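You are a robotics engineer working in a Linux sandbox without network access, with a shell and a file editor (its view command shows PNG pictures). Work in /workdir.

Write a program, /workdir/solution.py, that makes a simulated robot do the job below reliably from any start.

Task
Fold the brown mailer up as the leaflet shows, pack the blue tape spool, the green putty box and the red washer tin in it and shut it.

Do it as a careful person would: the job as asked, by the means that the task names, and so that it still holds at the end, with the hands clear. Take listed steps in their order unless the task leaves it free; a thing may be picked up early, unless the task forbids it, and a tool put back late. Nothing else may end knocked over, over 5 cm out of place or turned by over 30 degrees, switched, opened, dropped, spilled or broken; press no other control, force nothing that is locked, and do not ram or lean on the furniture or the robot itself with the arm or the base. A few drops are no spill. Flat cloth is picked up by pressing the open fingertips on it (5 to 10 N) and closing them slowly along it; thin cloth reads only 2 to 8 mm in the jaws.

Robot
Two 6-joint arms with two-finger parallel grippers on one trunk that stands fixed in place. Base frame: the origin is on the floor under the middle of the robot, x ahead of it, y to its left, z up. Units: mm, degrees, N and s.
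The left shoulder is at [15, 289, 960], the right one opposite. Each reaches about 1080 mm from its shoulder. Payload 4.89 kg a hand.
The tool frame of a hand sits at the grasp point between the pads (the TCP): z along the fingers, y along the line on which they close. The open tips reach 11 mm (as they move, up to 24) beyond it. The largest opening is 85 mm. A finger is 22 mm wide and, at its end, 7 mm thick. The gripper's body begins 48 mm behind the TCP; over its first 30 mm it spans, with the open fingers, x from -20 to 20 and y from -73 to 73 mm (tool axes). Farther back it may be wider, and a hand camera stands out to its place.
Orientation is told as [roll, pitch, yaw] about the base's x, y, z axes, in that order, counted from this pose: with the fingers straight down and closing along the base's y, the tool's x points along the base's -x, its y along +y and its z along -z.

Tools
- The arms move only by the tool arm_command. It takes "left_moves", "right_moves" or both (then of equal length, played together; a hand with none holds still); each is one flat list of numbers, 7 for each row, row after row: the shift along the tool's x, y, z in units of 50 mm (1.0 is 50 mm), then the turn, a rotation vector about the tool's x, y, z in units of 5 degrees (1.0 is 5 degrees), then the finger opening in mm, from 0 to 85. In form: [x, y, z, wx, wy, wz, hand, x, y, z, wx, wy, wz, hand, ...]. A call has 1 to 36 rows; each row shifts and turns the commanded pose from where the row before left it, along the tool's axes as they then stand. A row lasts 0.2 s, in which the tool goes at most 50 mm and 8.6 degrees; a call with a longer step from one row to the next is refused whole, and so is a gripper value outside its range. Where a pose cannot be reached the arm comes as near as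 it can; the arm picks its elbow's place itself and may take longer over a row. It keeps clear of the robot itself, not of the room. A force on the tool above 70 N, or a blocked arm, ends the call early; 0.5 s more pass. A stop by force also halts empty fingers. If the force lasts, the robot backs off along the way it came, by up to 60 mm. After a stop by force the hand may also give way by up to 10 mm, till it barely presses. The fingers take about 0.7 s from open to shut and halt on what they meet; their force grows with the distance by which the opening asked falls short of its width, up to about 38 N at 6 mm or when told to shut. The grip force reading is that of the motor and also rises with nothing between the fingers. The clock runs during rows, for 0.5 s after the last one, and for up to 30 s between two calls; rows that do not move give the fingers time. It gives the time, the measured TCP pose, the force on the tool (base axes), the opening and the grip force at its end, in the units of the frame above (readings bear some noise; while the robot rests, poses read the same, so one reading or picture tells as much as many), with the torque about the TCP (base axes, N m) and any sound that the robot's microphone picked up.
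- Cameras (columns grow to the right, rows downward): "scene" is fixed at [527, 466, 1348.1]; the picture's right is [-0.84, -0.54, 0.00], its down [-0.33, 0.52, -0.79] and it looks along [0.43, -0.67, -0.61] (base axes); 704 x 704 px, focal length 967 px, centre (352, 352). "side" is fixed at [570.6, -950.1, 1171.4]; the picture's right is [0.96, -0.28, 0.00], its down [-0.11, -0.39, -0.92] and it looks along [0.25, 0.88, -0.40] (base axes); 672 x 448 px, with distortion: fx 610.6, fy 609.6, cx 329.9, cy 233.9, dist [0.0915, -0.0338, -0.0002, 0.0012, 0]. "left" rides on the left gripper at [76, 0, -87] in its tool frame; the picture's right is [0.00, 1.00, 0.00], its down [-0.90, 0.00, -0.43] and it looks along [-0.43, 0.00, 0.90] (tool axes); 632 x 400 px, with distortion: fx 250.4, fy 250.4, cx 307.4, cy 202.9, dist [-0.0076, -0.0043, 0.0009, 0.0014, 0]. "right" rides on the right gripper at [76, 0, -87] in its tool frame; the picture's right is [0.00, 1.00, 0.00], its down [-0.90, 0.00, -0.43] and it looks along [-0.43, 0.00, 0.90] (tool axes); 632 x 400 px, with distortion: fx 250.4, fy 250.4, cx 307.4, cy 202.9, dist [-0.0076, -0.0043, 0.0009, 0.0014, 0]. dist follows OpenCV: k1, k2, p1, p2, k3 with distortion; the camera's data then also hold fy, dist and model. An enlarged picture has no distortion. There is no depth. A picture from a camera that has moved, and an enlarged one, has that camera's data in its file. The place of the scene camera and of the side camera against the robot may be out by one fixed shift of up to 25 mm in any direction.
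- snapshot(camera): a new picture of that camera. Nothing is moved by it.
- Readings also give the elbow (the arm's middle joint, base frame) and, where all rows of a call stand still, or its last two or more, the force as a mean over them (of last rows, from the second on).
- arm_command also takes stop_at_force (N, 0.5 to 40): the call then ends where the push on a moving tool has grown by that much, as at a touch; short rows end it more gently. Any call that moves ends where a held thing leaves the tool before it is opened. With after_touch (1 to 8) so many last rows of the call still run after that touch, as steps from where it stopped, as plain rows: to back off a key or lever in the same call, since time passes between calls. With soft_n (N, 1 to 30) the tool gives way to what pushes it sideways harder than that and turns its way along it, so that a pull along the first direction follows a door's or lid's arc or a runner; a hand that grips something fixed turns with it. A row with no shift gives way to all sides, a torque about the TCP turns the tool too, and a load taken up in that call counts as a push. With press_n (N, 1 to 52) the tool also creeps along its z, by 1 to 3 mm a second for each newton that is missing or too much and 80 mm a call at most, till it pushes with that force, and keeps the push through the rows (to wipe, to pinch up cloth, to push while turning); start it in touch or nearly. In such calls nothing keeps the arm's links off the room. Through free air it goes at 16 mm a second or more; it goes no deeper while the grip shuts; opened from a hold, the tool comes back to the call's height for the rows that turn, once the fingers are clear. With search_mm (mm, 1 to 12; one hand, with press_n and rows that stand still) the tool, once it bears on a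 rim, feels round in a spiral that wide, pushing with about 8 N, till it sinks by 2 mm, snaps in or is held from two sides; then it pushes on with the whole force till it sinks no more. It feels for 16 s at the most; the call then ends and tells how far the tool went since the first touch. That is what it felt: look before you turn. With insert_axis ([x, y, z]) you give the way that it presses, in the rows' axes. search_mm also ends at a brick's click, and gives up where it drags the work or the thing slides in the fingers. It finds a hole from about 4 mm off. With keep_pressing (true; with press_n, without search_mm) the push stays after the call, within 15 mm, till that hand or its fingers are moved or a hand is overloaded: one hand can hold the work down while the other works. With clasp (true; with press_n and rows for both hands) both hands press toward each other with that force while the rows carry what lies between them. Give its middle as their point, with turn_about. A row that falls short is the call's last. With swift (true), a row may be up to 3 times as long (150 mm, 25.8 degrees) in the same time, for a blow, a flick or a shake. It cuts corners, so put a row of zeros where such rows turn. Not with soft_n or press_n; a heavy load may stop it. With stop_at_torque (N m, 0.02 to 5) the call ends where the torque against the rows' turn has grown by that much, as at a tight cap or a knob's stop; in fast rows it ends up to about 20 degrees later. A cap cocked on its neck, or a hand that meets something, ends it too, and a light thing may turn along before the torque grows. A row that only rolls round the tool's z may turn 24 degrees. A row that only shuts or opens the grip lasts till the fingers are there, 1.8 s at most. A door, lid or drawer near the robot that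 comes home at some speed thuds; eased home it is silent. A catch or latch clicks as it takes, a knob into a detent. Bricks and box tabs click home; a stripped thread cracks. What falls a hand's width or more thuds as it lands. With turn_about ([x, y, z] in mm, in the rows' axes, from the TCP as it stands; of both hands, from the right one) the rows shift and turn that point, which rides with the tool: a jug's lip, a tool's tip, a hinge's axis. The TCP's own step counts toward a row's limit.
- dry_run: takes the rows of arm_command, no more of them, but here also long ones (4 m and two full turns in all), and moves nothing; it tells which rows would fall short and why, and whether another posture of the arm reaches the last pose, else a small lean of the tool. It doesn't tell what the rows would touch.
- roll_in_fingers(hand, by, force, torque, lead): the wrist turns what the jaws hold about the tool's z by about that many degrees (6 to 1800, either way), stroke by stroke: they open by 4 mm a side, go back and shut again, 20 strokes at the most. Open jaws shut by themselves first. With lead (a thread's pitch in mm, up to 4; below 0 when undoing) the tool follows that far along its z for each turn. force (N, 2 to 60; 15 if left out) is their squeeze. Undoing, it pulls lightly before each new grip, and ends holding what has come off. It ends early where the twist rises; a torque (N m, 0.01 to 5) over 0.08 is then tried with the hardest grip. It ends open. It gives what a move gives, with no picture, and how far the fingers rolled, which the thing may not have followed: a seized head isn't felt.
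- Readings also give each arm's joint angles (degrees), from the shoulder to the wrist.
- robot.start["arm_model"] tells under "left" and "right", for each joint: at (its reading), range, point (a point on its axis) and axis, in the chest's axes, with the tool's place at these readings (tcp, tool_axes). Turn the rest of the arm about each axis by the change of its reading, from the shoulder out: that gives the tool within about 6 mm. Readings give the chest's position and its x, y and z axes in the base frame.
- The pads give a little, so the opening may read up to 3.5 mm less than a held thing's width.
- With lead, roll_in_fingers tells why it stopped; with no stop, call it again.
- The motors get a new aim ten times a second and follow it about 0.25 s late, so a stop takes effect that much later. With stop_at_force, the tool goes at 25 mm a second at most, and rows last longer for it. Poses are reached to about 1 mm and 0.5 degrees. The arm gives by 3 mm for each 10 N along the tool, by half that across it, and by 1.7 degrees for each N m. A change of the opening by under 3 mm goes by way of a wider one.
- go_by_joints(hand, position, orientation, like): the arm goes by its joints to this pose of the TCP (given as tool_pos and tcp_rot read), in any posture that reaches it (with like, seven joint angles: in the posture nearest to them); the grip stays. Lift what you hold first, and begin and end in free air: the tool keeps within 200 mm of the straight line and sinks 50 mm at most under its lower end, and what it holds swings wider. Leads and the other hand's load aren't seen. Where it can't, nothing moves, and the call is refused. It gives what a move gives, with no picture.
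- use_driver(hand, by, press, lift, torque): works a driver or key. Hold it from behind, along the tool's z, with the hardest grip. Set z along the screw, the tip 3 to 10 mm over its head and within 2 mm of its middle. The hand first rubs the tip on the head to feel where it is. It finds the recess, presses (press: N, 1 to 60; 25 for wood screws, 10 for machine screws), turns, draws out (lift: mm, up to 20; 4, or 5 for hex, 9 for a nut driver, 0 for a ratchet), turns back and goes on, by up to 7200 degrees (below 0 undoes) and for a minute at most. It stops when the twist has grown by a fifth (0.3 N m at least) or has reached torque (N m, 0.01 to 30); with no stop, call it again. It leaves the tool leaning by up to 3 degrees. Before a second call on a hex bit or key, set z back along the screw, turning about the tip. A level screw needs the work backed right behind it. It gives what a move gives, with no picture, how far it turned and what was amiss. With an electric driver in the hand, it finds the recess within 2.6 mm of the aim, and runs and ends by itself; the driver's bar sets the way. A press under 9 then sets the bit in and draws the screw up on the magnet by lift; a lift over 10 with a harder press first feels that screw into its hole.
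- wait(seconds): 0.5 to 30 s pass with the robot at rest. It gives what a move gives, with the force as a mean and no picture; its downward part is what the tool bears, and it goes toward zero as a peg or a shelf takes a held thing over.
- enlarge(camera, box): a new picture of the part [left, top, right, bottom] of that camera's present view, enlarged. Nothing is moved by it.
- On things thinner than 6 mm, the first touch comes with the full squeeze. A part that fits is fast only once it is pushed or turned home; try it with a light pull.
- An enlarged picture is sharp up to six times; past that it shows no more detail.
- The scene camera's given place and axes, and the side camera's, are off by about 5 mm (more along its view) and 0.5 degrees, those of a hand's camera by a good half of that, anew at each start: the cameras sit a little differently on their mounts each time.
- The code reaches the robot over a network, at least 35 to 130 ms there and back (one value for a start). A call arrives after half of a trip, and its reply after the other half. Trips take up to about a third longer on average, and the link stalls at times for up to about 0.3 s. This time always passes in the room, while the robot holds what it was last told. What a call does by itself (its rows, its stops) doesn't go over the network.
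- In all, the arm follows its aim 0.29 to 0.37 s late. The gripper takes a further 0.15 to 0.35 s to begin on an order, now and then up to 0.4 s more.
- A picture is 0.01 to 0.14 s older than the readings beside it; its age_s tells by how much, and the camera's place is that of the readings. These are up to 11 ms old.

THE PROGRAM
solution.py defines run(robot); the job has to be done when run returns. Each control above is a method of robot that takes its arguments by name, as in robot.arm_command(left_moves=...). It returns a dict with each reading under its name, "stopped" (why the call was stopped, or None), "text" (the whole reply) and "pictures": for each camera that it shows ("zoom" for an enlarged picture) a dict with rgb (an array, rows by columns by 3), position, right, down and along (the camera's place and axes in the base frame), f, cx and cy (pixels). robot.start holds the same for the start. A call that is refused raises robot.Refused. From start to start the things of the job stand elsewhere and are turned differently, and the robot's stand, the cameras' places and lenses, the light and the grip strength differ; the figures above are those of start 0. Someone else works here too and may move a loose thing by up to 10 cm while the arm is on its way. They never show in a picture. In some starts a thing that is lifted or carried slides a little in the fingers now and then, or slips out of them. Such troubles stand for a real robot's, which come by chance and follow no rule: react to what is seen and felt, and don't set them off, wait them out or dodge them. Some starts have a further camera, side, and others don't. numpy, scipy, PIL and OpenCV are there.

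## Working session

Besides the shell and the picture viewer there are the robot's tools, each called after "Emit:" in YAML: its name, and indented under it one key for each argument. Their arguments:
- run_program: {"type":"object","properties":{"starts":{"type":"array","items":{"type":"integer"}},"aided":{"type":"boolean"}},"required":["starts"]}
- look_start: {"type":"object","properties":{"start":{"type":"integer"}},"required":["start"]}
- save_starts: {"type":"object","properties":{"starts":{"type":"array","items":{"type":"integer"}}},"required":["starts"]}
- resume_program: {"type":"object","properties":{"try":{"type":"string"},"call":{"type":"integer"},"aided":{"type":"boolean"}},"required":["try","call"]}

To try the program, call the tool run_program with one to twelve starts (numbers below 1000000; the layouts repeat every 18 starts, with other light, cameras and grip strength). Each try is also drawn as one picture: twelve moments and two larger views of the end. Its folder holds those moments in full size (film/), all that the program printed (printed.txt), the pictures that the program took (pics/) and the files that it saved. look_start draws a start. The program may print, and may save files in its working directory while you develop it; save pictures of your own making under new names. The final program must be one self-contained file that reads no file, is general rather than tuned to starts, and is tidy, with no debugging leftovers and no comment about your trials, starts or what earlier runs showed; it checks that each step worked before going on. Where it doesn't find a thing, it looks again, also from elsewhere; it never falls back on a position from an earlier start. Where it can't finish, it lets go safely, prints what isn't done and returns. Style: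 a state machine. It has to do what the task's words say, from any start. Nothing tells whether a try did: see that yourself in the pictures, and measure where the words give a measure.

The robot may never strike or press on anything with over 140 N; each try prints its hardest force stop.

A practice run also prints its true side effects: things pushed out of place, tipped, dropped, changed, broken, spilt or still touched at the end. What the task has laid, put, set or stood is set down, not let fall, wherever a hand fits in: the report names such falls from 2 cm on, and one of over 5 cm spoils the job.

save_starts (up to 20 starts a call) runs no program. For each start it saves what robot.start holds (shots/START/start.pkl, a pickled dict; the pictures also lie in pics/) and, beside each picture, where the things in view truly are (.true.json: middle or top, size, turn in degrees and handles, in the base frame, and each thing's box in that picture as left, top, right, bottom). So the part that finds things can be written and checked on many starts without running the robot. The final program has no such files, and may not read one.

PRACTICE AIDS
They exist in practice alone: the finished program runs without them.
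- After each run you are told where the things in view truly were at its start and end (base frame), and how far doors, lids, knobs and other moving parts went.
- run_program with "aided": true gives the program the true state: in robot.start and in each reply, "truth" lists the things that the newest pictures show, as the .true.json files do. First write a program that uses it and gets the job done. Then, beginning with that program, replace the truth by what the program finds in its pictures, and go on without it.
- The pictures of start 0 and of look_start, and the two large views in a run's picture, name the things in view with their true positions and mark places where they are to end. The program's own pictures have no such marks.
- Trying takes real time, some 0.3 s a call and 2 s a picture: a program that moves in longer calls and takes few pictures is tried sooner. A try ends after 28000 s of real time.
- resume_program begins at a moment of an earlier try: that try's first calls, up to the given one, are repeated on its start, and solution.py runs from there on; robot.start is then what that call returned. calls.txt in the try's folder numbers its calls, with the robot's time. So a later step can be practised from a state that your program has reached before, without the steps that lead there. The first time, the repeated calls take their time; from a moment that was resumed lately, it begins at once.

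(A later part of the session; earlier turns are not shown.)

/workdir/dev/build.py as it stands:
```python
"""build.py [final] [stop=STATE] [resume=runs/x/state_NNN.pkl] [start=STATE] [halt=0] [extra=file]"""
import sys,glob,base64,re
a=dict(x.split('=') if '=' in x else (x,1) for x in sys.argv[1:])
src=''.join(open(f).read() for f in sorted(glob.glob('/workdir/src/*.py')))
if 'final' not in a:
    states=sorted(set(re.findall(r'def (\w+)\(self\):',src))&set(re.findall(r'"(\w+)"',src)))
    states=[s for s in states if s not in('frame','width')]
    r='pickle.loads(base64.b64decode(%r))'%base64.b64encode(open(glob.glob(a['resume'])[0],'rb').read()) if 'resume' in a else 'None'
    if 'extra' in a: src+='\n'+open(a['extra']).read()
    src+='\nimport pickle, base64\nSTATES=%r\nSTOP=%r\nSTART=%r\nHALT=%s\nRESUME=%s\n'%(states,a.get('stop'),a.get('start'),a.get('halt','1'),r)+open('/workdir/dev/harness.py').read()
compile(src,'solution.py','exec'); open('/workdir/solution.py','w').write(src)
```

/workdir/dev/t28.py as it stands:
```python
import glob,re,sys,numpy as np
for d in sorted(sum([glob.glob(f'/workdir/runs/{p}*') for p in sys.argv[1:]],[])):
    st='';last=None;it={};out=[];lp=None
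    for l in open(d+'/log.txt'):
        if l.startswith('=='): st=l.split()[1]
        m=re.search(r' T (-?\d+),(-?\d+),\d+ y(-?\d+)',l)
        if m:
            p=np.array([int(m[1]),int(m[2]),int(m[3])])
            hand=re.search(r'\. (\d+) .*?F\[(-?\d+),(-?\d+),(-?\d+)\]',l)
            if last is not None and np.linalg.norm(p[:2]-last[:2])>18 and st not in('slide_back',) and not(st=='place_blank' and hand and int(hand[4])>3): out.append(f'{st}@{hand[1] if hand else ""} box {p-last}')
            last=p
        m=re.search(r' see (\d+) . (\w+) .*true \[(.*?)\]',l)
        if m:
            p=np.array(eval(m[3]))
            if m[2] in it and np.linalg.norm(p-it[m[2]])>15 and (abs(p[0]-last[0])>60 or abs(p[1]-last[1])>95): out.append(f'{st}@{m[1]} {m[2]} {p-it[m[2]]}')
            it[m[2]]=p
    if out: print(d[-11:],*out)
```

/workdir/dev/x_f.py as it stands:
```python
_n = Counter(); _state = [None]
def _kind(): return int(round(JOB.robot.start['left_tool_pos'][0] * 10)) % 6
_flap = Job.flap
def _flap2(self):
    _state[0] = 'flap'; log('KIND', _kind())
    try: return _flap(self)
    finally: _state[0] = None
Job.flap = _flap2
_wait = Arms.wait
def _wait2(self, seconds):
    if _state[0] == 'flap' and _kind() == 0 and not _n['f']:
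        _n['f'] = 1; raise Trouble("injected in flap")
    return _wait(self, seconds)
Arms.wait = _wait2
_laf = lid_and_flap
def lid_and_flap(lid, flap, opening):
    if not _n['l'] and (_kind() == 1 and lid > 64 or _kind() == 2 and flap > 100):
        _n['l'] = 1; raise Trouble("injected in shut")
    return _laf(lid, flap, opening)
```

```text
truly, parts that move: brown mailer right front ear turns from 90 (shut) to 0 (open) degrees: -0 at the start, -0 to 152.3 on the way, 89.4 at the end; brown mailer right inner wall turns from 90 (shut) to 0 (open) degrees: 0 at the start, 0 to 109.8 on the way, 94.5 at the end; brown mailer right wall top turns from 90 (shut) to 0 (open) degrees: 0 at the start, -0.2 to 90.5 on the way, 84.7 at the end; brown mailer right outer wall turns from 90 (shut) to 0 (open) degrees: -0 at the start, -0 to 90.4 on the way, 89.5 at the end; brown mailer left inner wall turns from 90 (shut) to 0 (open) degrees: 0 at the start, 0 to 109.8 on the way, 94.7 at the end; brown mailer left wall top turns from 90 (shut) to 0 (open) degrees: 0 at the start, 0 to 99.3 on the way, 85.7 at the end; brown mailer left front ear turns from 90 (shut) to 0 (open) degrees: -0 at the start, -0 to 154.1 on the way, 89.4 at the end; brown mailer right back ear turns from 90 (shut) to 0 (open) degrees: 0 at the start, -34 to 149.4 on the way, 89.4 at the end

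start 103: the program ran to its end; ended at 626 s after 334 calls; force stops 0; side effects: kit box flap is still touched; kit box left side is still touched; kit box left inner is still touched; picture: runs/057_start103/film.png
truly, at the start (base frame, mm): brown mailer middle [778.0, -159.0, 721.0], turned -119.0 degrees; blue tape spool middle [762.0, 104.0, 728.0], turned 10.0 degrees; brown mailer inside top [782.0, -161.0, 723.0], turned -119.0 degrees; green putty box middle [1044.0, -367.0, 729.0], turned -34.0 degrees; red washer tin middle [981.0, 3.0, 728.0], turned -18.0 degrees; brown mailer right inner wall middle [688.0, -323.0, 721.0], turned to 0.0 degrees (shut 90.0, open 0.0); brown mailer right front ear middle [652.0, -219.0, 721.0], turned to -0.0 degrees (shut 90.0, open 0.0); brown mailer right wall top middle [703.0, -295.0, 721.0], turned to 0.0 degrees (shut 90.0, open 0.0); brown mailer right outer wall middle [719.0, -266.0, 721.0], turned to -0.0 degrees (shut 90.0, open 0.0); brown mailer left front ear middle [762.0, -20.0, 721.0], turned to -0.0 degrees (shut 90.0, open 0.0); brown mailer front wall middle [706.0, -119.0, 721.0], turned to 0.0 degrees (shut 90.0, open 0.0); brown mailer right back ear middle [795.0, -298.0, 721.0], turned to 0.0 degrees (shut 90.0, open 0.0); yellow screen middle [787.0, 355.0, 741.0], turned -90.0 degrees; brown mailer left outer wall middle [838.0, -52.0, 721.0], turned to -0.0 degrees (shut 90.0, open 0.0); brown mailer left wall top middle [853.0, -24.0, 721.0], turned to 0.0 degrees (shut 90.0, open 0.0); brown mailer left inner wall middle [869.0, 4.0, 721.0], turned to 0.0 degrees (shut 90.0, open 0.0)
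truly, at the end (base frame, mm): brown mailer middle [694.0, -169.0, 721.0], turned -90.0 degrees; blue tape spool middle [720.0, -128.0, 731.0], turned 24.0 degrees; brown mailer inside top [698.0, -169.0, 723.0], turned -90.0 degrees; green putty box middle [696.0, -225.0, 732.0], turned 7.0 degrees; red washer tin middle [674.0, -173.0, 731.0], turned 7.0 degrees; brown mailer left front ear middle [660.0, -79.0, 752.0], turned to 89.5 degrees (shut 90.0, open 0.0); brown mailer left wall top middle [694.0, -79.0, 780.0], turned to 84.3 degrees (shut 90.0, open 0.0); brown mailer tuck flap middle [737.0, -169.0, 887.0], turned to 87.4 degrees (shut 90.0, open 0.0); brown mailer left inner wall middle [694.0, -82.0, 752.0], turned to 96.1 degrees (shut 90.0, open 0.0); brown mailer left outer wall middle [694.0, -76.0, 751.0], turned to 89.6 degrees (shut 90.0, open 0.0); brown mailer right lid wing middle [736.0, -253.0, 834.0], turned to 85.7 degrees (shut 90.0, open 0.0); brown mailer left back ear middle [726.0, -79.0, 750.0], turned to 89.5 degrees (shut 90.0, open 0.0); brown mailer lid middle [757.0, -169.0, 832.0], turned to -3.0 degrees (shut 90.0, open 0.0); brown mailer left lid wing middle [736.0, -88.0, 834.0], turned to 91.8 degrees (shut 90.0, open 0.0); brown mailer front wall middle [637.0, -169.0, 750.0], turned to 83.1 degrees (shut 90.0, open 0.0); brown mailer right wall top middle [695.0, -259.0, 780.0], turned to 82.0 degrees (shut 90.0, open 0.0)
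truly, parts that move: brown mailer right inner wall turns from 90 (shut) to 0 (open) degrees: 0 at the start, 0 to 109.4 on the way, 97.2 at the end; brown mailer right front ear turns from 90 (shut) to 0 (open) degrees: -0 at the start, -0 to 155.2 on the way, 89.4 at the end; brown mailer right wall top turns from 90 (shut) to 0 (open) degrees: 0 at the start, -0.2 to 90.2 on the way, 82 at the end; brown mailer right outer wall turns from 90 (shut) to 0 (open) degrees: -0 at the start, -0 to 90.4 on the way, 89.5 at the end; brown mailer left front ear turns from 90 (shut) to 0 (open) degrees: -0 at the start, -0 to 153.8 on the way, 89.5 at the end; brown mailer front wall turns from 90 (shut) to 0 (open) degrees: 0 at the start, -0.1 to 89.3 on the way, 83.1 at the end; brown mailer right back ear turns from 90 (shut) to 0 (open) degrees: 0 at the start, -35.2 to 144.9 on the way, 89.4 at the end; brown mailer left outer wall turns from 90 (shut) to 0 (open) degrees: -0 at the start, -0 to 90.4 on the way, 89.6 at the end

start 104: the program ran to its end; ended at 733 s after 364 calls; force stops 0; side effects: kit box lid is still touched; kit box left side is still touched; kit box left inner is still touched; picture: runs/057_start104/film.png
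truly, at the start (base frame, mm): brown mailer middle [746.0, -256.0, 721.0], turned 18.0 degrees; blue tape spool middle [777.0, 155.0, 728.0], turned 142.0 degrees; brown mailer inside top [745.0, -252.0, 723.0], turned 18.0 degrees; green putty box middle [847.0, -404.0, 729.0], turned 173.0 degrees; red washer tin middle [927.0, 39.0, 728.0], turned -141.0 degrees; brown mailer left front ear middle [663.0, -369.0, 721.0], turned to -0.0 degrees (shut 90.0, open 0.0); brown mailer left wall top middle [599.0, -304.0, 721.0], turned to -0.0 degrees (shut 90.0, open 0.0); brown mailer left outer wall middle [630.0, -294.0, 721.0], turned to -0.0 degrees (shut 90.0, open 0.0); brown mailer left inner wall middle [569.0, -313.0, 721.0], turned to -0.0 degrees (shut 90.0, open 0.0); brown mailer front wall middle [772.0, -335.0, 721.0], turned to 0.0 degrees (shut 90.0, open 0.0); brown mailer left back ear middle [613.0, -213.0, 721.0], turned to 0.0 degrees (shut 90.0, open 0.0); brown mailer tuck flap middle [672.0, -26.0, 721.0], turned to -0.0 degrees (shut 90.0, open 0.0); brown mailer back wall middle [721.0, -177.0, 721.0], turned to -0.0 degrees (shut 90.0, open 0.0); brown mailer left lid wing middle [597.0, -131.0, 721.0], turned to 0.0 degrees (shut 90.0, open 0.0); brown mailer lid middle [696.0, -100.0, 721.0], turned to -0.0 degrees (shut 90.0, open 0.0); brown mailer right front ear middle [879.0, -299.0, 721.0], turned to -0.0 degrees (shut 90.0, open 0.0)
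truly, at the end (base frame, mm): brown mailer middle [685.0, -165.0, 722.0], turned -90.0 degrees; blue tape spool middle [710.0, -125.0, 731.0], turned 169.0 degrees; brown mailer inside top [689.0, -165.0, 723.0], turned -90.0 degrees; green putty box middle [689.0, -222.0, 732.0], turned -176.0 degrees; red washer tin middle [669.0, -172.0, 731.0], turned -117.0 degrees; brown mailer left wall top middle [684.0, -75.0, 780.0], turned to 85.2 degrees (shut 90.0, open 0.0); brown mailer left front ear middle [652.0, -75.0, 751.0], turned to 89.5 degrees (shut 90.0, open 0.0); brown mailer tuck flap middle [664.0, -165.0, 878.0], turned to 50.1 degrees (shut 90.0, open 0.0); brown mailer left inner wall middle [684.0, -78.0, 752.0], turned to 95.3 degrees (shut 90.0, open 0.0); brown mailer left outer wall middle [684.0, -72.0, 751.0], turned to 89.6 degrees (shut 90.0, open 0.0); brown mailer left lid wing middle [694.0, -84.0, 817.0], turned to 93.4 degrees (shut 90.0, open 0.0); brown mailer lid middle [713.0, -165.0, 826.0], turned to 26.3 degrees (shut 90.0, open 0.0); brown mailer left back ear middle [714.0, -75.0, 749.0], turned to 89.5 degrees (shut 90.0, open 0.0); brown mailer right lid wing middle [695.0, -248.0, 817.0], turned to 87.6 degrees (shut 90.0, open 0.0); brown mailer front wall middle [629.0, -166.0, 750.0], turned to 86.1 degrees (shut 90.0, open 0.0); brown mailer right wall top middle [686.0, -255.0, 780.0], turned to 90.5 degrees (shut 90.0, open 0.0)
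truly, parts that move: brown mailer left front ear turns from 90 (shut) to 0 (open) degrees: -0 at the start, -0 to 153.6 on the way, 89.5 at the end; brown mailer left wall top turns from 90 (shut) to 0 (open) degrees: -0 at the start, -0.2 to 99.5 on the way, 85.2 at the end; brown mailer left outer wall turns from 90 (shut) to 0 (open) degrees: -0 at the start, -0 to 90.4 on the way, 89.6 at the end; brown mailer left inner wall turns from 90 (shut) to 0 (open) degrees: -0 at the start, -0 to 108.4 on the way, 95.3 at the end; brown mailer front wall turns from 90 (shut) to 0 (open) degrees: 0 at the start, -0.1 to 89.7 on the way, 86.1 at the end; brown mailer left back ear turns from 90 (shut) to 0 (open) degrees: 0 at the start, -23.4 to 151.2 on the way, 89.5 at the end; brown mailer tuck flap turns from 90 (shut) to 0 (open) degrees: -0 at the start, -1.7 to 89.6 on the way, 50.1 at the end; brown mailer back wall turns from 90 (shut) to 0 (open) degrees: -0 at the start, -0.4 to 150.8 on the way, 91.3 at the end

start 105: the program ran to its end; ended at 604 s after 312 calls; force stops 0; side effects: kit box lid is still touched; kit box left side is still touched; kit box left inner is still touched; picture: runs/057_start105/film.png
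truly, at the start (base frame, mm): brown mailer middle [753.0, -179.0, 721.0], turned -80.0 degrees; blue tape spool middle [725.0, 163.0, 728.0], turned 71.0 degrees; brown mailer inside top [757.0, -178.0, 723.0], turned -80.0 degrees; green putty box middle [976.0, -334.0, 729.0], turned -50.0 degrees; red washer tin middle [1024.0, 134.0, 728.0], turned -70.0 degrees; brown mailer right front ear middle [693.0, -305.0, 721.0], turned to -0.0 degrees (shut 90.0, open 0.0); brown mailer front wall middle [672.0, -193.0, 721.0], turned to 0.0 degrees (shut 90.0, open 0.0); brown mailer right outer wall middle [775.0, -299.0, 721.0], turned to -0.0 degrees (shut 90.0, open 0.0); brown mailer right wall top middle [781.0, -331.0, 721.0], turned to 0.0 degrees (shut 90.0, open 0.0); brown mailer right inner wall middle [786.0, -363.0, 721.0], turned to 0.0 degrees (shut 90.0, open 0.0); brown mailer left inner wall middle [721.0, 5.0, 721.0], turned to 0.0 degrees (shut 90.0, open 0.0); brown mailer left front ear middle [653.0, -81.0, 721.0], turned to -0.0 degrees (shut 90.0, open 0.0); yellow screen middle [787.0, 405.0, 741.0], turned -90.0 degrees; brown mailer left wall top middle [726.0, -26.0, 721.0], turned to 0.0 degrees (shut 90.0, open 0.0); brown mailer right back ear middle [854.0, -276.0, 721.0], turned to 0.0 degrees (shut 90.0, open 0.0); brown mailer back wall middle [835.0, -164.0, 721.0], turned to -0.0 degrees (shut 90.0, open 0.0)
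truly, at the end (base frame, mm): brown mailer middle [689.0, -166.0, 722.0], turned -91.0 degrees; blue tape spool middle [714.0, -124.0, 731.0], turned 91.0 degrees; brown mailer inside top [693.0, -166.0, 723.0], turned -91.0 degrees; green putty box middle [686.0, -223.0, 732.0], turned 0.0 degrees; red washer tin middle [667.0, -171.0, 731.0], turned -54.0 degrees; brown mailer left front ear middle [657.0, -75.0, 752.0], turned to 89.4 degrees (shut 90.0, open 0.0); brown mailer tuck flap middle [667.0, -166.0, 877.0], turned to 50.5 degrees (shut 90.0, open 0.0); brown mailer left wall top middle [690.0, -76.0, 780.0], turned to 83.2 degrees (shut 90.0, open 0.0); brown mailer left inner wall middle [690.0, -79.0, 752.0], turned to 97.2 degrees (shut 90.0, open 0.0); brown mailer left outer wall middle [690.0, -73.0, 751.0], turned to 89.6 degrees (shut 90.0, open 0.0); brown mailer left lid wing middle [699.0, -84.0, 816.0], turned to 90.7 degrees (shut 90.0, open 0.0); brown mailer lid middle [717.0, -167.0, 826.0], turned to 26.7 degrees (shut 90.0, open 0.0); brown mailer left back ear middle [720.0, -76.0, 749.0], turned to 89.5 degrees (shut 90.0, open 0.0); brown mailer right lid wing middle [696.0, -248.0, 816.0], turned to 90.9 degrees (shut 90.0, open 0.0); brown mailer front wall middle [631.0, -165.0, 750.0], turned to 83.1 degrees (shut 90.0, open 0.0); brown mailer right wall top middle [687.0, -256.0, 780.0], turned to 83.1 degrees (shut 90.0, open 0.0)
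truly, parts that move: brown mailer right front ear turns from 90 (shut) to 0 (open) degrees: -0 at the start, -0 to 151.4 on the way, 89.4 at the end; brown mailer front wall turns from 90 (shut) to 0 (open) degrees: 0 at the start, -0.1 to 89.1 on the way, 83.1 at the end; brown mailer right outer wall turns from 90 (shut) to 0 (open) degrees: -0 at the start, -0 to 90.4 on the way, 89.5 at the end; brown mailer right wall top turns from 90 (shut) to 0 (open) degrees: 0 at the start, -0.1 to 96 on the way, 83.1 at the end; brown mailer right inner wall turns from 90 (shut) to 0 (open) degrees: 0 at the start, 0 to 108.9 on the way, 96.1 at the end; brown mailer left inner wall turns from 90 (shut) to 0 (open) degrees: 0 at the start, 0 to 109.1 on the way, 97.2 at the end; brown mailer left front ear turns from 90 (shut) to 0 (open) degrees: -0 at the start, -0 to 153 on the way, 89.4 at the end; brown mailer left wall top turns from 90 (shut) to 0 (open) degrees: 0 at the start, -0.2 to 99.4 on the way, 83.2 at the end

start 106: the program ran to its end; ended at 695 s after 378 calls; force stops 0; side effects: kit box lid is still touched; kit box left side is still touched; kit box left inner is still touched; picture: runs/057_start106/film.png
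truly, at the start (base frame, mm): brown mailer middle [755.0, -100.0, 721.0], turned -92.0 degrees; blue tape spool middle [899.0, 216.0, 728.0], turned -74.0 degrees; brown mailer inside top [759.0, -100.0, 723.0], turned -92.0 degrees; green putty box middle [960.0, -399.0, 729.0], turned 78.0 degrees; red washer tin middle [1042.0, 51.0, 728.0], turned -102.0 degrees; brown mailer left inner wall middle [760.0, 86.0, 721.0], turned to 0.0 degrees (shut 90.0, open 0.0); brown mailer left wall top middle [760.0, 55.0, 721.0], turned to 0.0 degrees (shut 90.0, open 0.0); brown mailer left front ear middle [677.0, 16.0, 721.0], turned to -0.0 degrees (shut 90.0, open 0.0); brown mailer left outer wall middle [759.0, 22.0, 721.0], turned to -0.0 degrees (shut 90.0, open 0.0); brown mailer left back ear middle [840.0, 11.0, 721.0], turned to 0.0 degrees (shut 90.0, open 0.0); yellow screen middle [837.0, 355.0, 741.0], turned -90.0 degrees; brown mailer front wall middle [672.0, -98.0, 721.0], turned to -0.0 degrees (shut 90.0, open 0.0); brown mailer right front ear middle [670.0, -211.0, 721.0], turned to -0.0 degrees (shut 90.0, open 0.0); brown mailer right inner wall middle [750.0, -287.0, 721.0], turned to 0.0 degrees (shut 90.0, open 0.0); yellow screen middle [895.0, 355.0, 741.0], turned -90.0 degrees; brown mailer left lid wing middle [923.0, -2.0, 721.0], turned to 0.0 degrees (shut 90.0, open 0.0)
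truly, at the end (base frame, mm): brown mailer middle [742.0, -163.0, 722.0], turned -91.0 degrees; blue tape spool middle [767.0, -121.0, 731.0], turned -33.0 degrees; brown mailer inside top [746.0, -163.0, 723.0], turned -91.0 degrees; green putty box middle [745.0, -221.0, 732.0], turned 10.0 degrees; red washer tin middle [737.0, -167.0, 731.0], turned -82.0 degrees; brown mailer left front ear middle [710.0, -72.0, 751.0], turned to 89.5 degrees (shut 90.0, open 0.0); brown mailer left wall top middle [744.0, -73.0, 780.0], turned to 85.7 degrees (shut 90.0, open 0.0); brown mailer tuck flap middle [721.0, -162.0, 877.0], turned to 50.9 degrees (shut 90.0, open 0.0); brown mailer left inner wall middle [744.0, -76.0, 752.0], turned to 94.8 degrees (shut 90.0, open 0.0); brown mailer left outer wall middle [744.0, -69.0, 751.0], turned to 89.7 degrees (shut 90.0, open 0.0); brown mailer left lid wing middle [753.0, -82.0, 816.0], turned to 92.8 degrees (shut 90.0, open 0.0); brown mailer lid middle [770.0, -163.0, 826.0], turned to 26.5 degrees (shut 90.0, open 0.0); brown mailer left back ear middle [773.0, -73.0, 749.0], turned to 89.5 degrees (shut 90.0, open 0.0); brown mailer right lid wing middle [749.0, -244.0, 816.0], turned to 91.7 degrees (shut 90.0, open 0.0); brown mailer front wall middle [685.0, -162.0, 750.0], turned to 84.0 degrees (shut 90.0, open 0.0); brown mailer right wall top middle [740.0, -253.0, 780.0], turned to 86.1 degrees (shut 90.0, open 0.0)
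truly, parts that move: brown mailer left inner wall turns from 90 (shut) to 0 (open) degrees: 0 at the start, 0 to 109.3 on the way, 94.8 at the end; brown mailer left wall top turns from 90 (shut) to 0 (open) degrees: 0 at the start, 0 to 99.2 on the way, 85.7 at the end; brown mailer left front ear turns from 90 (shut) to 0 (open) degrees: -0 at the start, -0 to 152 on the way, 89.5 at the end; brown mailer left outer wall turns from 90 (shut) to 0 (open) degrees: -0 at the start, -0 to 90.4 on the way, 89.7 at the end; brown mailer left back ear turns from 90 (shut) to 0 (open) degrees: 0 at the start, -22.3 to 149.9 on the way, 89.5 at the end; brown mailer front wall turns from 90 (shut) to 0 (open) degrees: -0 at the start, -0.3 to 89.6 on the way, 84 at the end; brown mailer right front ear turns from 90 (shut) to 0 (open) degrees: -0 at the start, -0 to 153.7 on the way, 89.4 at the end; brown mailer right inner wall turns from 90 (shut) to 0 (open) degrees: 0 at the start, 0 to 110 on the way, 93.1 at the end

start 107: the program ran to its end; ended at 658 s after 312 calls; force stops 0; side effects: kit box lid is still touched; kit box left side is still touched; kit box left inner is still touched; picture: runs/057_start107/film.png
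truly, at the start (base frame, mm): brown mailer middle [692.0, -206.0, 721.0], turned -107.0 degrees; blue tape spool middle [915.0, -11.0, 728.0], turned 25.0 degrees; brown mailer inside top [696.0, -207.0, 723.0], turned -107.0 degrees; green putty box middle [893.0, -398.0, 729.0], turned 154.0 degrees; red washer tin middle [794.0, 152.0, 728.0], turned -27.0 degrees; brown mailer right wall top middle [645.0, -353.0, 721.0], turned to 0.0 degrees (shut 90.0, open 0.0); brown mailer right inner wall middle [636.0, -384.0, 721.0], turned to 0.0 degrees (shut 90.0, open 0.0); brown mailer right outer wall middle [655.0, -323.0, 721.0], turned to -0.0 degrees (shut 90.0, open 0.0); brown mailer right front ear middle [580.0, -290.0, 721.0], turned to -0.0 degrees (shut 90.0, open 0.0); brown mailer right back ear middle [736.0, -339.0, 721.0], turned to 0.0 degrees (shut 90.0, open 0.0); brown mailer left front ear middle [648.0, -73.0, 721.0], turned to -0.0 degrees (shut 90.0, open 0.0); brown mailer front wall middle [613.0, -181.0, 721.0], turned to 0.0 degrees (shut 90.0, open 0.0); brown mailer left inner wall middle [748.0, -28.0, 721.0], turned to 0.0 degrees (shut 90.0, open 0.0); brown mailer back wall middle [771.0, -231.0, 721.0], turned to -0.0 degrees (shut 90.0, open 0.0); brown mailer right lid wing middle [818.0, -354.0, 721.0], turned to 0.0 degrees (shut 90.0, open 0.0); brown mailer left wall top middle [739.0, -58.0, 721.0], turned to 0.0 degrees (shut 90.0, open 0.0)
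truly, at the end (base frame, mm): brown mailer middle [678.0, -168.0, 722.0], turned -91.0 degrees; blue tape spool middle [703.0, -126.0, 731.0], turned 53.0 degrees; brown mailer inside top [682.0, -168.0, 723.0], turned -91.0 degrees; green putty box middle [677.0, -224.0, 732.0], turned -178.0 degrees; red washer tin middle [658.0, -169.0, 731.0], turned 17.0 degrees; brown mailer left front ear middle [646.0, -77.0, 751.0], turned to 89.4 degrees (shut 90.0, open 0.0); brown mailer left wall top middle [679.0, -77.0, 780.0], turned to 86.6 degrees (shut 90.0, open 0.0); brown mailer tuck flap middle [655.0, -167.0, 876.0], turned to 50.2 degrees (shut 90.0, open 0.0); brown mailer left inner wall middle [679.0, -81.0, 751.0], turned to 93.9 degrees (shut 90.0, open 0.0); brown mailer left outer wall middle [679.0, -74.0, 751.0], turned to 89.6 degrees (shut 90.0, open 0.0); brown mailer left lid wing middle [687.0, -86.0, 816.0], turned to 90.2 degrees (shut 90.0, open 0.0); brown mailer lid middle [705.0, -168.0, 826.0], turned to 27.2 degrees (shut 90.0, open 0.0); brown mailer left back ear middle [708.0, -78.0, 749.0], turned to 89.5 degrees (shut 90.0, open 0.0); brown mailer right lid wing middle [685.0, -250.0, 816.0], turned to 88.6 degrees (shut 90.0, open 0.0); brown mailer front wall middle [621.0, -167.0, 750.0], turned to 85.1 degrees (shut 90.0, open 0.0); brown mailer right wall top middle [676.0, -258.0, 780.0], turned to 90.7 degrees (shut 90.0, open 0.0)
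truly, parts that move: brown mailer right wall top turns from 90 (shut) to 0 (open) degrees: 0 at the start, -0.2 to 99.1 on the way, 90.7 at the end; brown mailer right inner wall turns from 90 (shut) to 0 (open) degrees: 0 at the start, 0 to 99.6 on the way, 88.4 at the end; brown mailer right outer wall turns from 90 (shut) to 0 (open) degrees: -0 at the start, -0 to 90.4 on the way, 89.5 at the end; brown mailer right front ear turns from 90 (shut) to 0 (open) degrees: -0 at the start, -0 to 151.7 on the way, 89.4 at the end; brown mailer right back ear turns from 90 (shut) to 0 (open) degrees: 0 at the start, -34 to 148.6 on the way, 89.4 at the end; brown mailer left front ear turns from 90 (shut) to 0 (open) degrees: -0 at the start, -0 to 153.8 on the way, 89.4 at the end; brown mailer front wall turns from 90 (shut) to 0 (open) degrees: 0 at the start, 0 to 89.9 on the way, 85.1 at the end; brown mailer left inner wall turns from 90 (shut) to 0 (open) degrees: 0 at the start, 0 to 109.6 on the way, 93.9 at the end

start 108: the program ran to its end; ended at 604 s after 304 calls; force stops 0; side effects: kit box flap is still touched; kit box left side is still touched; kit box left inner is still touched; picture: runs/057_start108/film.png
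truly, at the start (base frame, mm): brown mailer middle [720.0, -198.0, 721.0], turned -85.0 degrees; blue tape spool middle [920.0, 23.0, 728.0], turned -78.0 degrees; brown mailer inside top [724.0, -198.0, 723.0], turned -85.0 degrees; green putty box middle [873.0, -464.0, 729.0], turned 18.0 degrees; red washer tin middle [1035.0, 33.0, 728.0], turned 89.0 degrees; brown mailer right front ear middle [648.0, -319.0, 721.0], turned to -0.0 degrees (shut 90.0, open 0.0); brown mailer left inner wall middle [704.0, -13.0, 721.0], turned to 0.0 degrees (shut 90.0, open 0.0); brown mailer right wall top middle [733.0, -353.0, 721.0], turned to 0.0 degrees (shut 90.0, open 0.0); brown mailer right inner wall middle [736.0, -384.0, 721.0], turned to 0.0 degrees (shut 90.0, open 0.0); brown mailer right outer wall middle [731.0, -320.0, 721.0], turned to -0.0 degrees (shut 90.0, open 0.0); brown mailer left wall top middle [707.0, -44.0, 721.0], turned to 0.0 degrees (shut 90.0, open 0.0); brown mailer front wall middle [638.0, -206.0, 721.0], turned to -0.0 degrees (shut 90.0, open 0.0); brown mailer left outer wall middle [709.0, -76.0, 721.0], turned to -0.0 degrees (shut 90.0, open 0.0); brown mailer left front ear middle [629.0, -92.0, 721.0], turned to -0.0 degrees (shut 90.0, open 0.0); brown mailer left back ear middle [791.0, -78.0, 721.0], turned to 0.0 degrees (shut 90.0, open 0.0); yellow screen middle [787.0, 305.0, 741.0], turned -90.0 degrees
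truly, at the end (base frame, mm): brown mailer middle [687.0, -167.0, 722.0], turned -91.0 degrees; blue tape spool middle [713.0, -125.0, 731.0], turned -53.0 degrees; brown mailer inside top [691.0, -167.0, 723.0], turned -91.0 degrees; green putty box middle [689.0, -220.0, 732.0], turned 9.0 degrees; red washer tin middle [667.0, -166.0, 731.0], turned 110.0 degrees; brown mailer left wall top middle [689.0, -77.0, 780.0], turned to 85.7 degrees (shut 90.0, open 0.0); brown mailer left front ear middle [656.0, -77.0, 751.0], turned to 89.5 degrees (shut 90.0, open 0.0); brown mailer tuck flap middle [734.0, -168.0, 887.0], turned to 88.8 degrees (shut 90.0, open 0.0); brown mailer left inner wall middle [689.0, -81.0, 751.0], turned to 94.8 degrees (shut 90.0, open 0.0); brown mailer left outer wall middle [689.0, -74.0, 751.0], turned to 90.0 degrees (shut 90.0, open 0.0); brown mailer right lid wing middle [729.0, -250.0, 835.0], turned to 91.1 degrees (shut 90.0, open 0.0); brown mailer left back ear middle [721.0, -78.0, 751.0], turned to 89.5 degrees (shut 90.0, open 0.0); brown mailer lid middle [752.0, -168.0, 832.0], turned to -3.3 degrees (shut 90.0, open 0.0); brown mailer left lid wing middle [733.0, -86.0, 835.0], turned to 89.8 degrees (shut 90.0, open 0.0); brown mailer front wall middle [631.0, -166.0, 750.0], turned to 85.9 degrees (shut 90.0, open 0.0); brown mailer right wall top middle [685.0, -257.0, 780.0], turned to 93.6 degrees (shut 90.0, open 0.0)
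truly, parts that move: brown mailer right front ear turns from 90 (shut) to 0 (open) degrees: -0 at the start, -0 to 156.1 on the way, 89.4 at the end; brown mailer left inner wall turns from 90 (shut) to 0 (open) degrees: 0 at the start, 0 to 101.7 on the way, 94.8 at the end; brown mailer right wall top turns from 90 (shut) to 0 (open) degrees: 0 at the start, -0.1 to 98.7 on the way, 93.6 at the end; brown mailer right inner wall turns from 90 (shut) to 0 (open) degrees: 0 at the start, 0 to 99.5 on the way, 85.7 at the end; brown mailer right outer wall turns from 90 (shut) to 0 (open) degrees: -0 at the start, -0 to 90.4 on the way, 89.5 at the end; brown mailer left wall top turns from 90 (shut) to 0 (open) degrees: 0 at the start, -0.1 to 98.5 on the way, 85.7 at the end; brown mailer front wall turns from 90 (shut) to 0 (open) degrees: -0 at the start, -0.1 to 89.7 on the way, 85.9 at the end; brown mailer left outer wall turns from 90 (shut) to 0 (open) degrees: -0 at the start, -0 to 90.4 on the way, 90 at the end

start 109: the program ran to its end; ended at 607 s after 314 calls; force stops 0; side effects: kit box lid is still touched; kit box left side is still touched; kit box left inner is still touched; picture: runs/057_start109/film.png
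truly, at the start (base frame, mm): brown mailer middle [715.0, -234.0, 721.0], turned -87.0 degrees; blue tape spool middle [997.0, -26.0, 728.0], turned 142.0 degrees; brown mailer inside top [719.0, -234.0, 723.0], turned -87.0 degrees; green putty box middle [947.0, -469.0, 729.0], turned -3.0 degrees; red washer tin middle [876.0, 116.0, 728.0], turned 68.0 degrees; brown mailer right inner wall middle [724.0, -421.0, 721.0], turned to 0.0 degrees (shut 90.0, open 0.0); brown mailer right front ear middle [639.0, -352.0, 721.0], turned to -0.0 degrees (shut 90.0, open 0.0); brown mailer right wall top middle [722.0, -389.0, 721.0], turned to 0.0 degrees (shut 90.0, open 0.0); brown mailer right outer wall middle [721.0, -357.0, 721.0], turned to -0.0 degrees (shut 90.0, open 0.0); brown mailer left inner wall middle [707.0, -48.0, 721.0], turned to 0.0 degrees (shut 90.0, open 0.0); brown mailer left front ear middle [629.0, -125.0, 721.0], turned to -0.0 degrees (shut 90.0, open 0.0); brown mailer left wall top middle [709.0, -80.0, 721.0], turned to 0.0 degrees (shut 90.0, open 0.0); brown mailer right back ear middle [802.0, -344.0, 721.0], turned to 0.0 degrees (shut 90.0, open 0.0); brown mailer left outer wall middle [710.0, -112.0, 721.0], turned to -0.0 degrees (shut 90.0, open 0.0); brown mailer front wall middle [633.0, -238.0, 721.0], turned to -0.0 degrees (shut 90.0, open 0.0); brown mailer left back ear middle [792.0, -117.0, 721.0], turned to 0.0 degrees (shut 90.0, open 0.0)
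truly, at the end (base frame, mm): brown mailer middle [686.0, -165.0, 722.0], turned -91.0 degrees; blue tape spool middle [712.0, -124.0, 731.0], turned 162.0 degrees; brown mailer inside top [690.0, -165.0, 723.0], turned -91.0 degrees; green putty box middle [689.0, -219.0, 732.0], turned 7.0 degrees; red washer tin middle [666.0, -165.0, 731.0], turned 87.0 degrees; brown mailer left front ear middle [654.0, -74.0, 752.0], turned to 89.4 degrees (shut 90.0, open 0.0); brown mailer left wall top middle [688.0, -75.0, 780.0], turned to 85.1 degrees (shut 90.0, open 0.0); brown mailer tuck flap middle [662.0, -165.0, 875.0], turned to 51.3 degrees (shut 90.0, open 0.0); brown mailer left inner wall middle [688.0, -78.0, 752.0], turned to 95.3 degrees (shut 90.0, open 0.0); brown mailer left outer wall middle [688.0, -72.0, 751.0], turned to 89.6 degrees (shut 90.0, open 0.0); brown mailer left lid wing middle [696.0, -83.0, 815.0], turned to 88.7 degrees (shut 90.0, open 0.0); brown mailer lid middle [713.0, -166.0, 825.0], turned to 28.0 degrees (shut 90.0, open 0.0); brown mailer left back ear middle [717.0, -76.0, 749.0], turned to 89.5 degrees (shut 90.0, open 0.0); brown mailer right lid wing middle [693.0, -247.0, 815.0], turned to 90.7 degrees (shut 90.0, open 0.0); brown mailer front wall middle [629.0, -164.0, 750.0], turned to 83.2 degrees (shut 90.0, open 0.0); brown mailer right wall top middle [684.0, -255.0, 780.0], turned to 83.7 degrees (shut 90.0, open 0.0)
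truly, parts that move: brown mailer right inner wall turns from 90 (shut) to 0 (open) degrees: 0 at the start, 0 to 109.3 on the way, 95.5 at the end; brown mailer right front ear turns from 90 (shut) to 0 (open) degrees: -0 at the start, -0 to 152.4 on the way, 89.4 at the end; brown mailer right wall top turns from 90 (shut) to 0 (open) degrees: 0 at the start, 0 to 90.6 on the way, 83.7 at the end; brown mailer right outer wall turns from 90 (shut) to 0 (open) degrees: -0 at the start, -0.1 to 90.4 on the way, 89.5 at the end; brown mailer left inner wall turns from 90 (shut) to 0 (open) degrees: 0 at the start, 0 to 109.5 on the way, 95.3 at the end; brown mailer left front ear turns from 90 (shut) to 0 (open) degrees: -0 at the start, -0 to 150.4 on the way, 89.4 at the end; brown mailer left wall top turns from 90 (shut) to 0 (open) degrees: 0 at the start, -0.2 to 99.4 on the way, 85.1 at the end; brown mailer right back ear turns from 90 (shut) to 0 (open) degrees: 0 at the start, -36.2 to 150.6 on the way, 89.4 at the end

start 110: the program ran to its end; ended at 657 s after 312 calls; force stops 0; side effects: kit box lid is still touched; kit box left side is still touched; kit box left inner is still touched; picture: runs/057_start110/film.png
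truly, at the start (base frame, mm): brown mailer middle [761.0, -304.0, 721.0], turned -73.0 degrees; blue tape spool middle [881.0, 124.0, 728.0], turned 109.0 degrees; brown mailer inside top [765.0, -303.0, 723.0], turned -73.0 degrees; green putty box middle [912.0, -446.0, 729.0], turned -89.0 degrees; red washer tin middle [869.0, -60.0, 728.0], turned 1.0 degrees; brown mailer right front ear middle [715.0, -436.0, 721.0], turned to -0.0 degrees (shut 90.0, open 0.0); brown mailer front wall middle [682.0, -327.0, 721.0], turned to 0.0 degrees (shut 90.0, open 0.0); brown mailer right wall top middle [805.0, -452.0, 721.0], turned to 0.0 degrees (shut 90.0, open 0.0); brown mailer right inner wall middle [814.0, -483.0, 721.0], turned to 0.0 degrees (shut 90.0, open 0.0); brown mailer right outer wall middle [796.0, -421.0, 721.0], turned to -0.0 degrees (shut 90.0, open 0.0); yellow screen middle [737.0, 305.0, 741.0], turned -90.0 degrees; brown mailer left front ear middle [650.0, -218.0, 721.0], turned to -0.0 degrees (shut 90.0, open 0.0); brown mailer left inner wall middle [708.0, -125.0, 721.0], turned to 0.0 degrees (shut 90.0, open 0.0); brown mailer right back ear middle [872.0, -389.0, 721.0], turned to 0.0 degrees (shut 90.0, open 0.0); yellow screen middle [795.0, 305.0, 741.0], turned -90.0 degrees; screen board middle [795.0, 305.0, 729.0], turned -90.0 degrees
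truly, at the end (base frame, mm): brown mailer middle [682.0, -168.0, 721.0], turned -91.0 degrees; blue tape spool middle [707.0, -126.0, 731.0], turned 129.0 degrees; brown mailer inside top [686.0, -168.0, 723.0], turned -91.0 degrees; green putty box middle [680.0, -222.0, 732.0], turned 0.0 degrees; red washer tin middle [664.0, -167.0, 731.0], turned 61.0 degrees; brown mailer left front ear middle [650.0, -77.0, 752.0], turned to 89.4 degrees (shut 90.0, open 0.0); brown mailer left wall top middle [684.0, -78.0, 780.0], turned to 84.9 degrees (shut 90.0, open 0.0); brown mailer tuck flap middle [662.0, -168.0, 878.0], turned to 50.7 degrees (shut 90.0, open 0.0); brown mailer left inner wall middle [684.0, -81.0, 752.0], turned to 95.5 degrees (shut 90.0, open 0.0); brown mailer left outer wall middle [684.0, -74.0, 751.0], turned to 89.6 degrees (shut 90.0, open 0.0); brown mailer left lid wing middle [693.0, -87.0, 817.0], turned to 91.7 degrees (shut 90.0, open 0.0); brown mailer lid middle [711.0, -168.0, 826.0], turned to 26.0 degrees (shut 90.0, open 0.0); brown mailer left back ear middle [713.0, -78.0, 749.0], turned to 89.5 degrees (shut 90.0, open 0.0); brown mailer right lid wing middle [691.0, -249.0, 817.0], turned to 91.4 degrees (shut 90.0, open 0.0); brown mailer front wall middle [625.0, -167.0, 750.0], turned to 83.2 degrees (shut 90.0, open 0.0); brown mailer right wall top middle [681.0, -258.0, 780.0], turned to 82.3 degrees (shut 90.0, open 0.0)
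truly, parts that move: brown mailer right front ear turns from 90 (shut) to 0 (open) degrees: -0 at the start, -0 to 150.6 on the way, 89.4 at the end; brown mailer front wall turns from 90 (shut) to 0 (open) degrees: 0 at the start, 0 to 89.4 on the way, 83.2 at the end; brown mailer right wall top turns from 90 (shut) to 0 (open) degrees: 0 at the start, -0.2 to 90.2 on the way, 82.3 at the end; brown mailer right inner wall turns from 90 (shut) to 0 (open) degrees: 0 at the start, 0 to 109.7 on the way, 96.8 at the end; brown mailer right outer wall turns from 90 (shut) to 0 (open) degrees: -0 at the start, -0 to 90.3 on the way, 89.5 at the end; brown mailer left front ear turns from 90 (shut) to 0 (open) degrees: -0 at the start, -0 to 152.3 on the way, 89.4 at the end; brown mailer left inner wall turns from 90 (shut) to 0 (open) degrees: 0 at the start, 0 to 108.3 on the way, 95.5 at the end; brown mailer right back ear turns from 90 (shut) to 0 (open) degrees: 0 at the start, -34.4 to 151.7 on the way, 89.4 at the end

start 111: the program ran to its end; ended at 593 s after 292 calls; force stops 0; side effects: kit box lid is still touched; kit box left side is still touched; kit box left inner is still touched; picture: runs/057_start111/film.png
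truly, at the start (base frame, mm): brown mailer middle [719.0, -122.0, 721.0], turned -104.0 degrees; blue tape spool middle [941.0, 37.0, 728.0], turned 142.0 degrees; brown mailer inside top [723.0, -123.0, 723.0], turned -104.0 degrees; green putty box middle [966.0, -466.0, 729.0], turned 41.0 degrees; red washer tin middle [1007.0, -96.0, 728.0], turned -175.0 degrees; brown mailer right inner wall middle [676.0, -304.0, 721.0], turned to 0.0 degrees (shut 90.0, open 0.0); brown mailer right wall top middle [683.0, -273.0, 721.0], turned to 0.0 degrees (shut 90.0, open 0.0); brown mailer right front ear middle [613.0, -213.0, 721.0], turned to -0.0 degrees (shut 90.0, open 0.0); brown mailer right outer wall middle [691.0, -241.0, 721.0], turned to -0.0 degrees (shut 90.0, open 0.0); brown mailer left front ear middle [666.0, 7.0, 721.0], turned to -0.0 degrees (shut 90.0, open 0.0); brown mailer right back ear middle [772.0, -252.0, 721.0], turned to 0.0 degrees (shut 90.0, open 0.0); brown mailer left wall top middle [755.0, 28.0, 721.0], turned to 0.0 degrees (shut 90.0, open 0.0); brown mailer left inner wall middle [763.0, 59.0, 721.0], turned to 0.0 degrees (shut 90.0, open 0.0); brown mailer front wall middle [639.0, -103.0, 721.0], turned to -0.0 degrees (shut 90.0, open 0.0); brown mailer left outer wall middle [748.0, -3.0, 721.0], turned to -0.0 degrees (shut 90.0, open 0.0); brown mailer right lid wing middle [856.0, -261.0, 721.0], turned to 0.0 degrees (shut 90.0, open 0.0)
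truly, at the end (base frame, mm): brown mailer middle [696.0, -164.0, 722.0], turned -91.0 degrees; blue tape spool middle [721.0, -123.0, 731.0], turned 165.0 degrees; brown mailer inside top [700.0, -164.0, 723.0], turned -91.0 degrees; green putty box middle [697.0, -221.0, 732.0], turned 2.0 degrees; red washer tin middle [678.0, -165.0, 731.0], turned 166.0 degrees; brown mailer left front ear middle [664.0, -74.0, 752.0], turned to 89.4 degrees (shut 90.0, open 0.0); brown mailer left wall top middle [697.0, -74.0, 780.0], turned to 87.4 degrees (shut 90.0, open 0.0); brown mailer tuck flap middle [674.0, -164.0, 876.0], turned to 50.4 degrees (shut 90.0, open 0.0); brown mailer left inner wall middle [697.0, -78.0, 751.0], turned to 93.0 degrees (shut 90.0, open 0.0); brown mailer left outer wall middle [697.0, -71.0, 751.0], turned to 89.6 degrees (shut 90.0, open 0.0); brown mailer left lid wing middle [706.0, -82.0, 816.0], turned to 89.7 degrees (shut 90.0, open 0.0); brown mailer lid middle [724.0, -165.0, 826.0], turned to 27.2 degrees (shut 90.0, open 0.0); brown mailer left back ear middle [727.0, -75.0, 749.0], turned to 89.5 degrees (shut 90.0, open 0.0); brown mailer right lid wing middle [704.0, -247.0, 816.0], turned to 89.0 degrees (shut 90.0, open 0.0); brown mailer front wall middle [639.0, -164.0, 750.0], turned to 83.9 degrees (shut 90.0, open 0.0); brown mailer right wall top middle [695.0, -255.0, 780.0], turned to 88.1 degrees (shut 90.0, open 0.0)
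truly, parts that move: brown mailer right inner wall turns from 90 (shut) to 0 (open) degrees: 0 at the start, 0 to 100.5 on the way, 91.1 at the end; brown mailer right wall top turns from 90 (shut) to 0 (open) degrees: 0 at the start, -0.2 to 95.6 on the way, 88.1 at the end; brown mailer right front ear turns from 90 (shut) to 0 (open) degrees: -0 at the start, -0 to 150.3 on the way, 89.4 at the end; brown mailer right outer wall turns from 90 (shut) to 0 (open) degrees: -0 at the start, -0 to 90.4 on the way, 89.5 at the end; brown mailer left front ear turns from 90 (shut) to 0 (open) degrees: -0 at the start, -0 to 149.5 on the way, 89.4 at the end; brown mailer right back ear turns from 90 (shut) to 0 (open) degrees: 0 at the start, -35.7 to 148.5 on the way, 89.4 at the end; brown mailer left wall top turns from 90 (shut) to 0 (open) degrees: 0 at the start, -0.1 to 99.6 on the way, 87.4 at the end; brown mailer left inner wall turns from 90 (shut) to 0 (open) degrees: 0 at the start, 0 to 109.5 on the way, 93 at the end
```

```bash
cd /workdir; for d in runs/057_*; do echo $d $(grep -E "KIND|Error|TROUBLE" $d/log.txt | cut -c1-80 | tr '\n' '|'); done; python3 dev/t28.py 057 2>&1 | cut -c1-160 | head -20
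```

```text
runs/057_start100 KIND 3|TypeError: string indices must be integers, not 'str'|
runs/057_start101 KIND 0|TypeError: string indices must be integers, not 'str'|
runs/057_start102 KIND 3|TypeError: string indices must be integers, not 'str'|
runs/057_start103 KIND 0|TypeError: string indices must be integers, not 'str'|
runs/057_start104 KIND 2|TypeError: string indices must be integers, not 'str'|
runs/057_start105 KIND 4|TypeError: string indices must be integers, not 'str'|
runs/057_start106 KIND 2|TypeError: string indices must be integers, not 'str'|
runs/057_start107 KIND 5|TypeError: string indices must be integers, not 'str'|
runs/057_start108 KIND 0|TypeError: string indices must be integers, not 'str'|
runs/057_start109 KIND 1|TypeError: string indices must be integers, not 'str'|
runs/057_start110 KIND 1|TypeError: string indices must be integers, not 'str'|
runs/057_start111 KIND 5|TypeError: string indices must be integers, not 'str'|
57_start101 pick@210 green [-22. -22.   0.]
57_start103 pick@281 red [-139.   64.    0.]
57_start104 pick@229 blue [ 39. -16.   0.] pick@236 blue [ 25. -10.   0.]
57_start105 pick@252 red [-141.   42.    0.]
57_start106 pack@164 blue [-115. -162.    0.] pick@270 red [-179.   67.    0.]
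57_start107 pack@249 red [-69. -58.   0.]
57_start108 pick@251 red [-178.   70.    0.]
57_start109 pick@186 blue [-64.  32.   0.]
57_start110 pack@215 green [-132.   40.    0.]
```

```bash
cd /workdir; sed -i 's/\b_n\b/_done/g' dev/x_f.py; python3 dev/build.py halt=0 extra=dev/x_f.py; sed -n '/== pack call 1[56]/,/== put_in/p' runs/057_start106/log.txt | grep -E "^==|items|see" | cut -c1-140 | head -14; grep -E "^==" runs/057_start106/log.txt | awk '{printf "%s@%s ", $2,$4}'
```

```text
== pack call 158 t 339.7 T 752,-174,721 y0 t0 bw86 fw85 liw95 lwt86
 items ('blue', [31, 229, 8], 0) ('green', [209, -223, 9], 0) ('red', [289, 227, 8], 0)
 see 164 r blue 0.15 [783.8  52.1] 67 0.87 [785.2  56.8] -30 0.92 [781.5  43. ] -9 ODD true [784.0, 54.0, 728.0] -62.0 0
== pick call 164 t 346.4 T 752,-174,721 y0 t0 bw86 fw85 liw95 lwt86
 see 167 l blue 0.15 [784.   53.4] -32 0.25 [785.3  52.6] 101 true [784.0, 54.0, 728.0] -62.0 0
 see 167 r green 0.34 [ 961.8 -399.9] 78 0.94 [ 955.7 -401.5] 81 ODD true [960.0, -399.0, 729.0] 78.0 0
 see 167 l red 0.29 [1045.    49.8] 128 0.86 [1028.6   52. ] 70 ODD true [1042.0, 51.0, 728.0] -102.0 0
 see 167 r red 0.39 [1042.6   51.2] 74 true [1042.0, 51.0, 728.0] -102.0 0
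 see 170 l blue 0.13 [783.   54.5] 126 true [784.0, 54.0, 728.0] -62.0 0
== put_in call 173 t 357.8 T 752,-174,721 y0 t0 bw86 fw85 liw95 lwt86
survey@0 feel_edge@3 place_blank@8 place_blank@17 calibrate@17 take_floor@36 back_wall@41 front_wall@52 slide_back@55 right_ears@56 left_ears@68 left_wall@84 right_wall@109 pack@139 pick@145 put_in@154 pack@158 pick@164 put_in@173 pack@181 make_room@187 pack@192 pick@198 put_in@207 pack@215 make_room@221 pack@226 pick@232 pick@267 put_in@276 pack@284 draw_in@290 pack@296 wings@302 pack@322 draw_in@328 pack@334 draw_in@340 pack@346 draw_in@352 pack@358 flap@364 shut@375 end@695.4 
```

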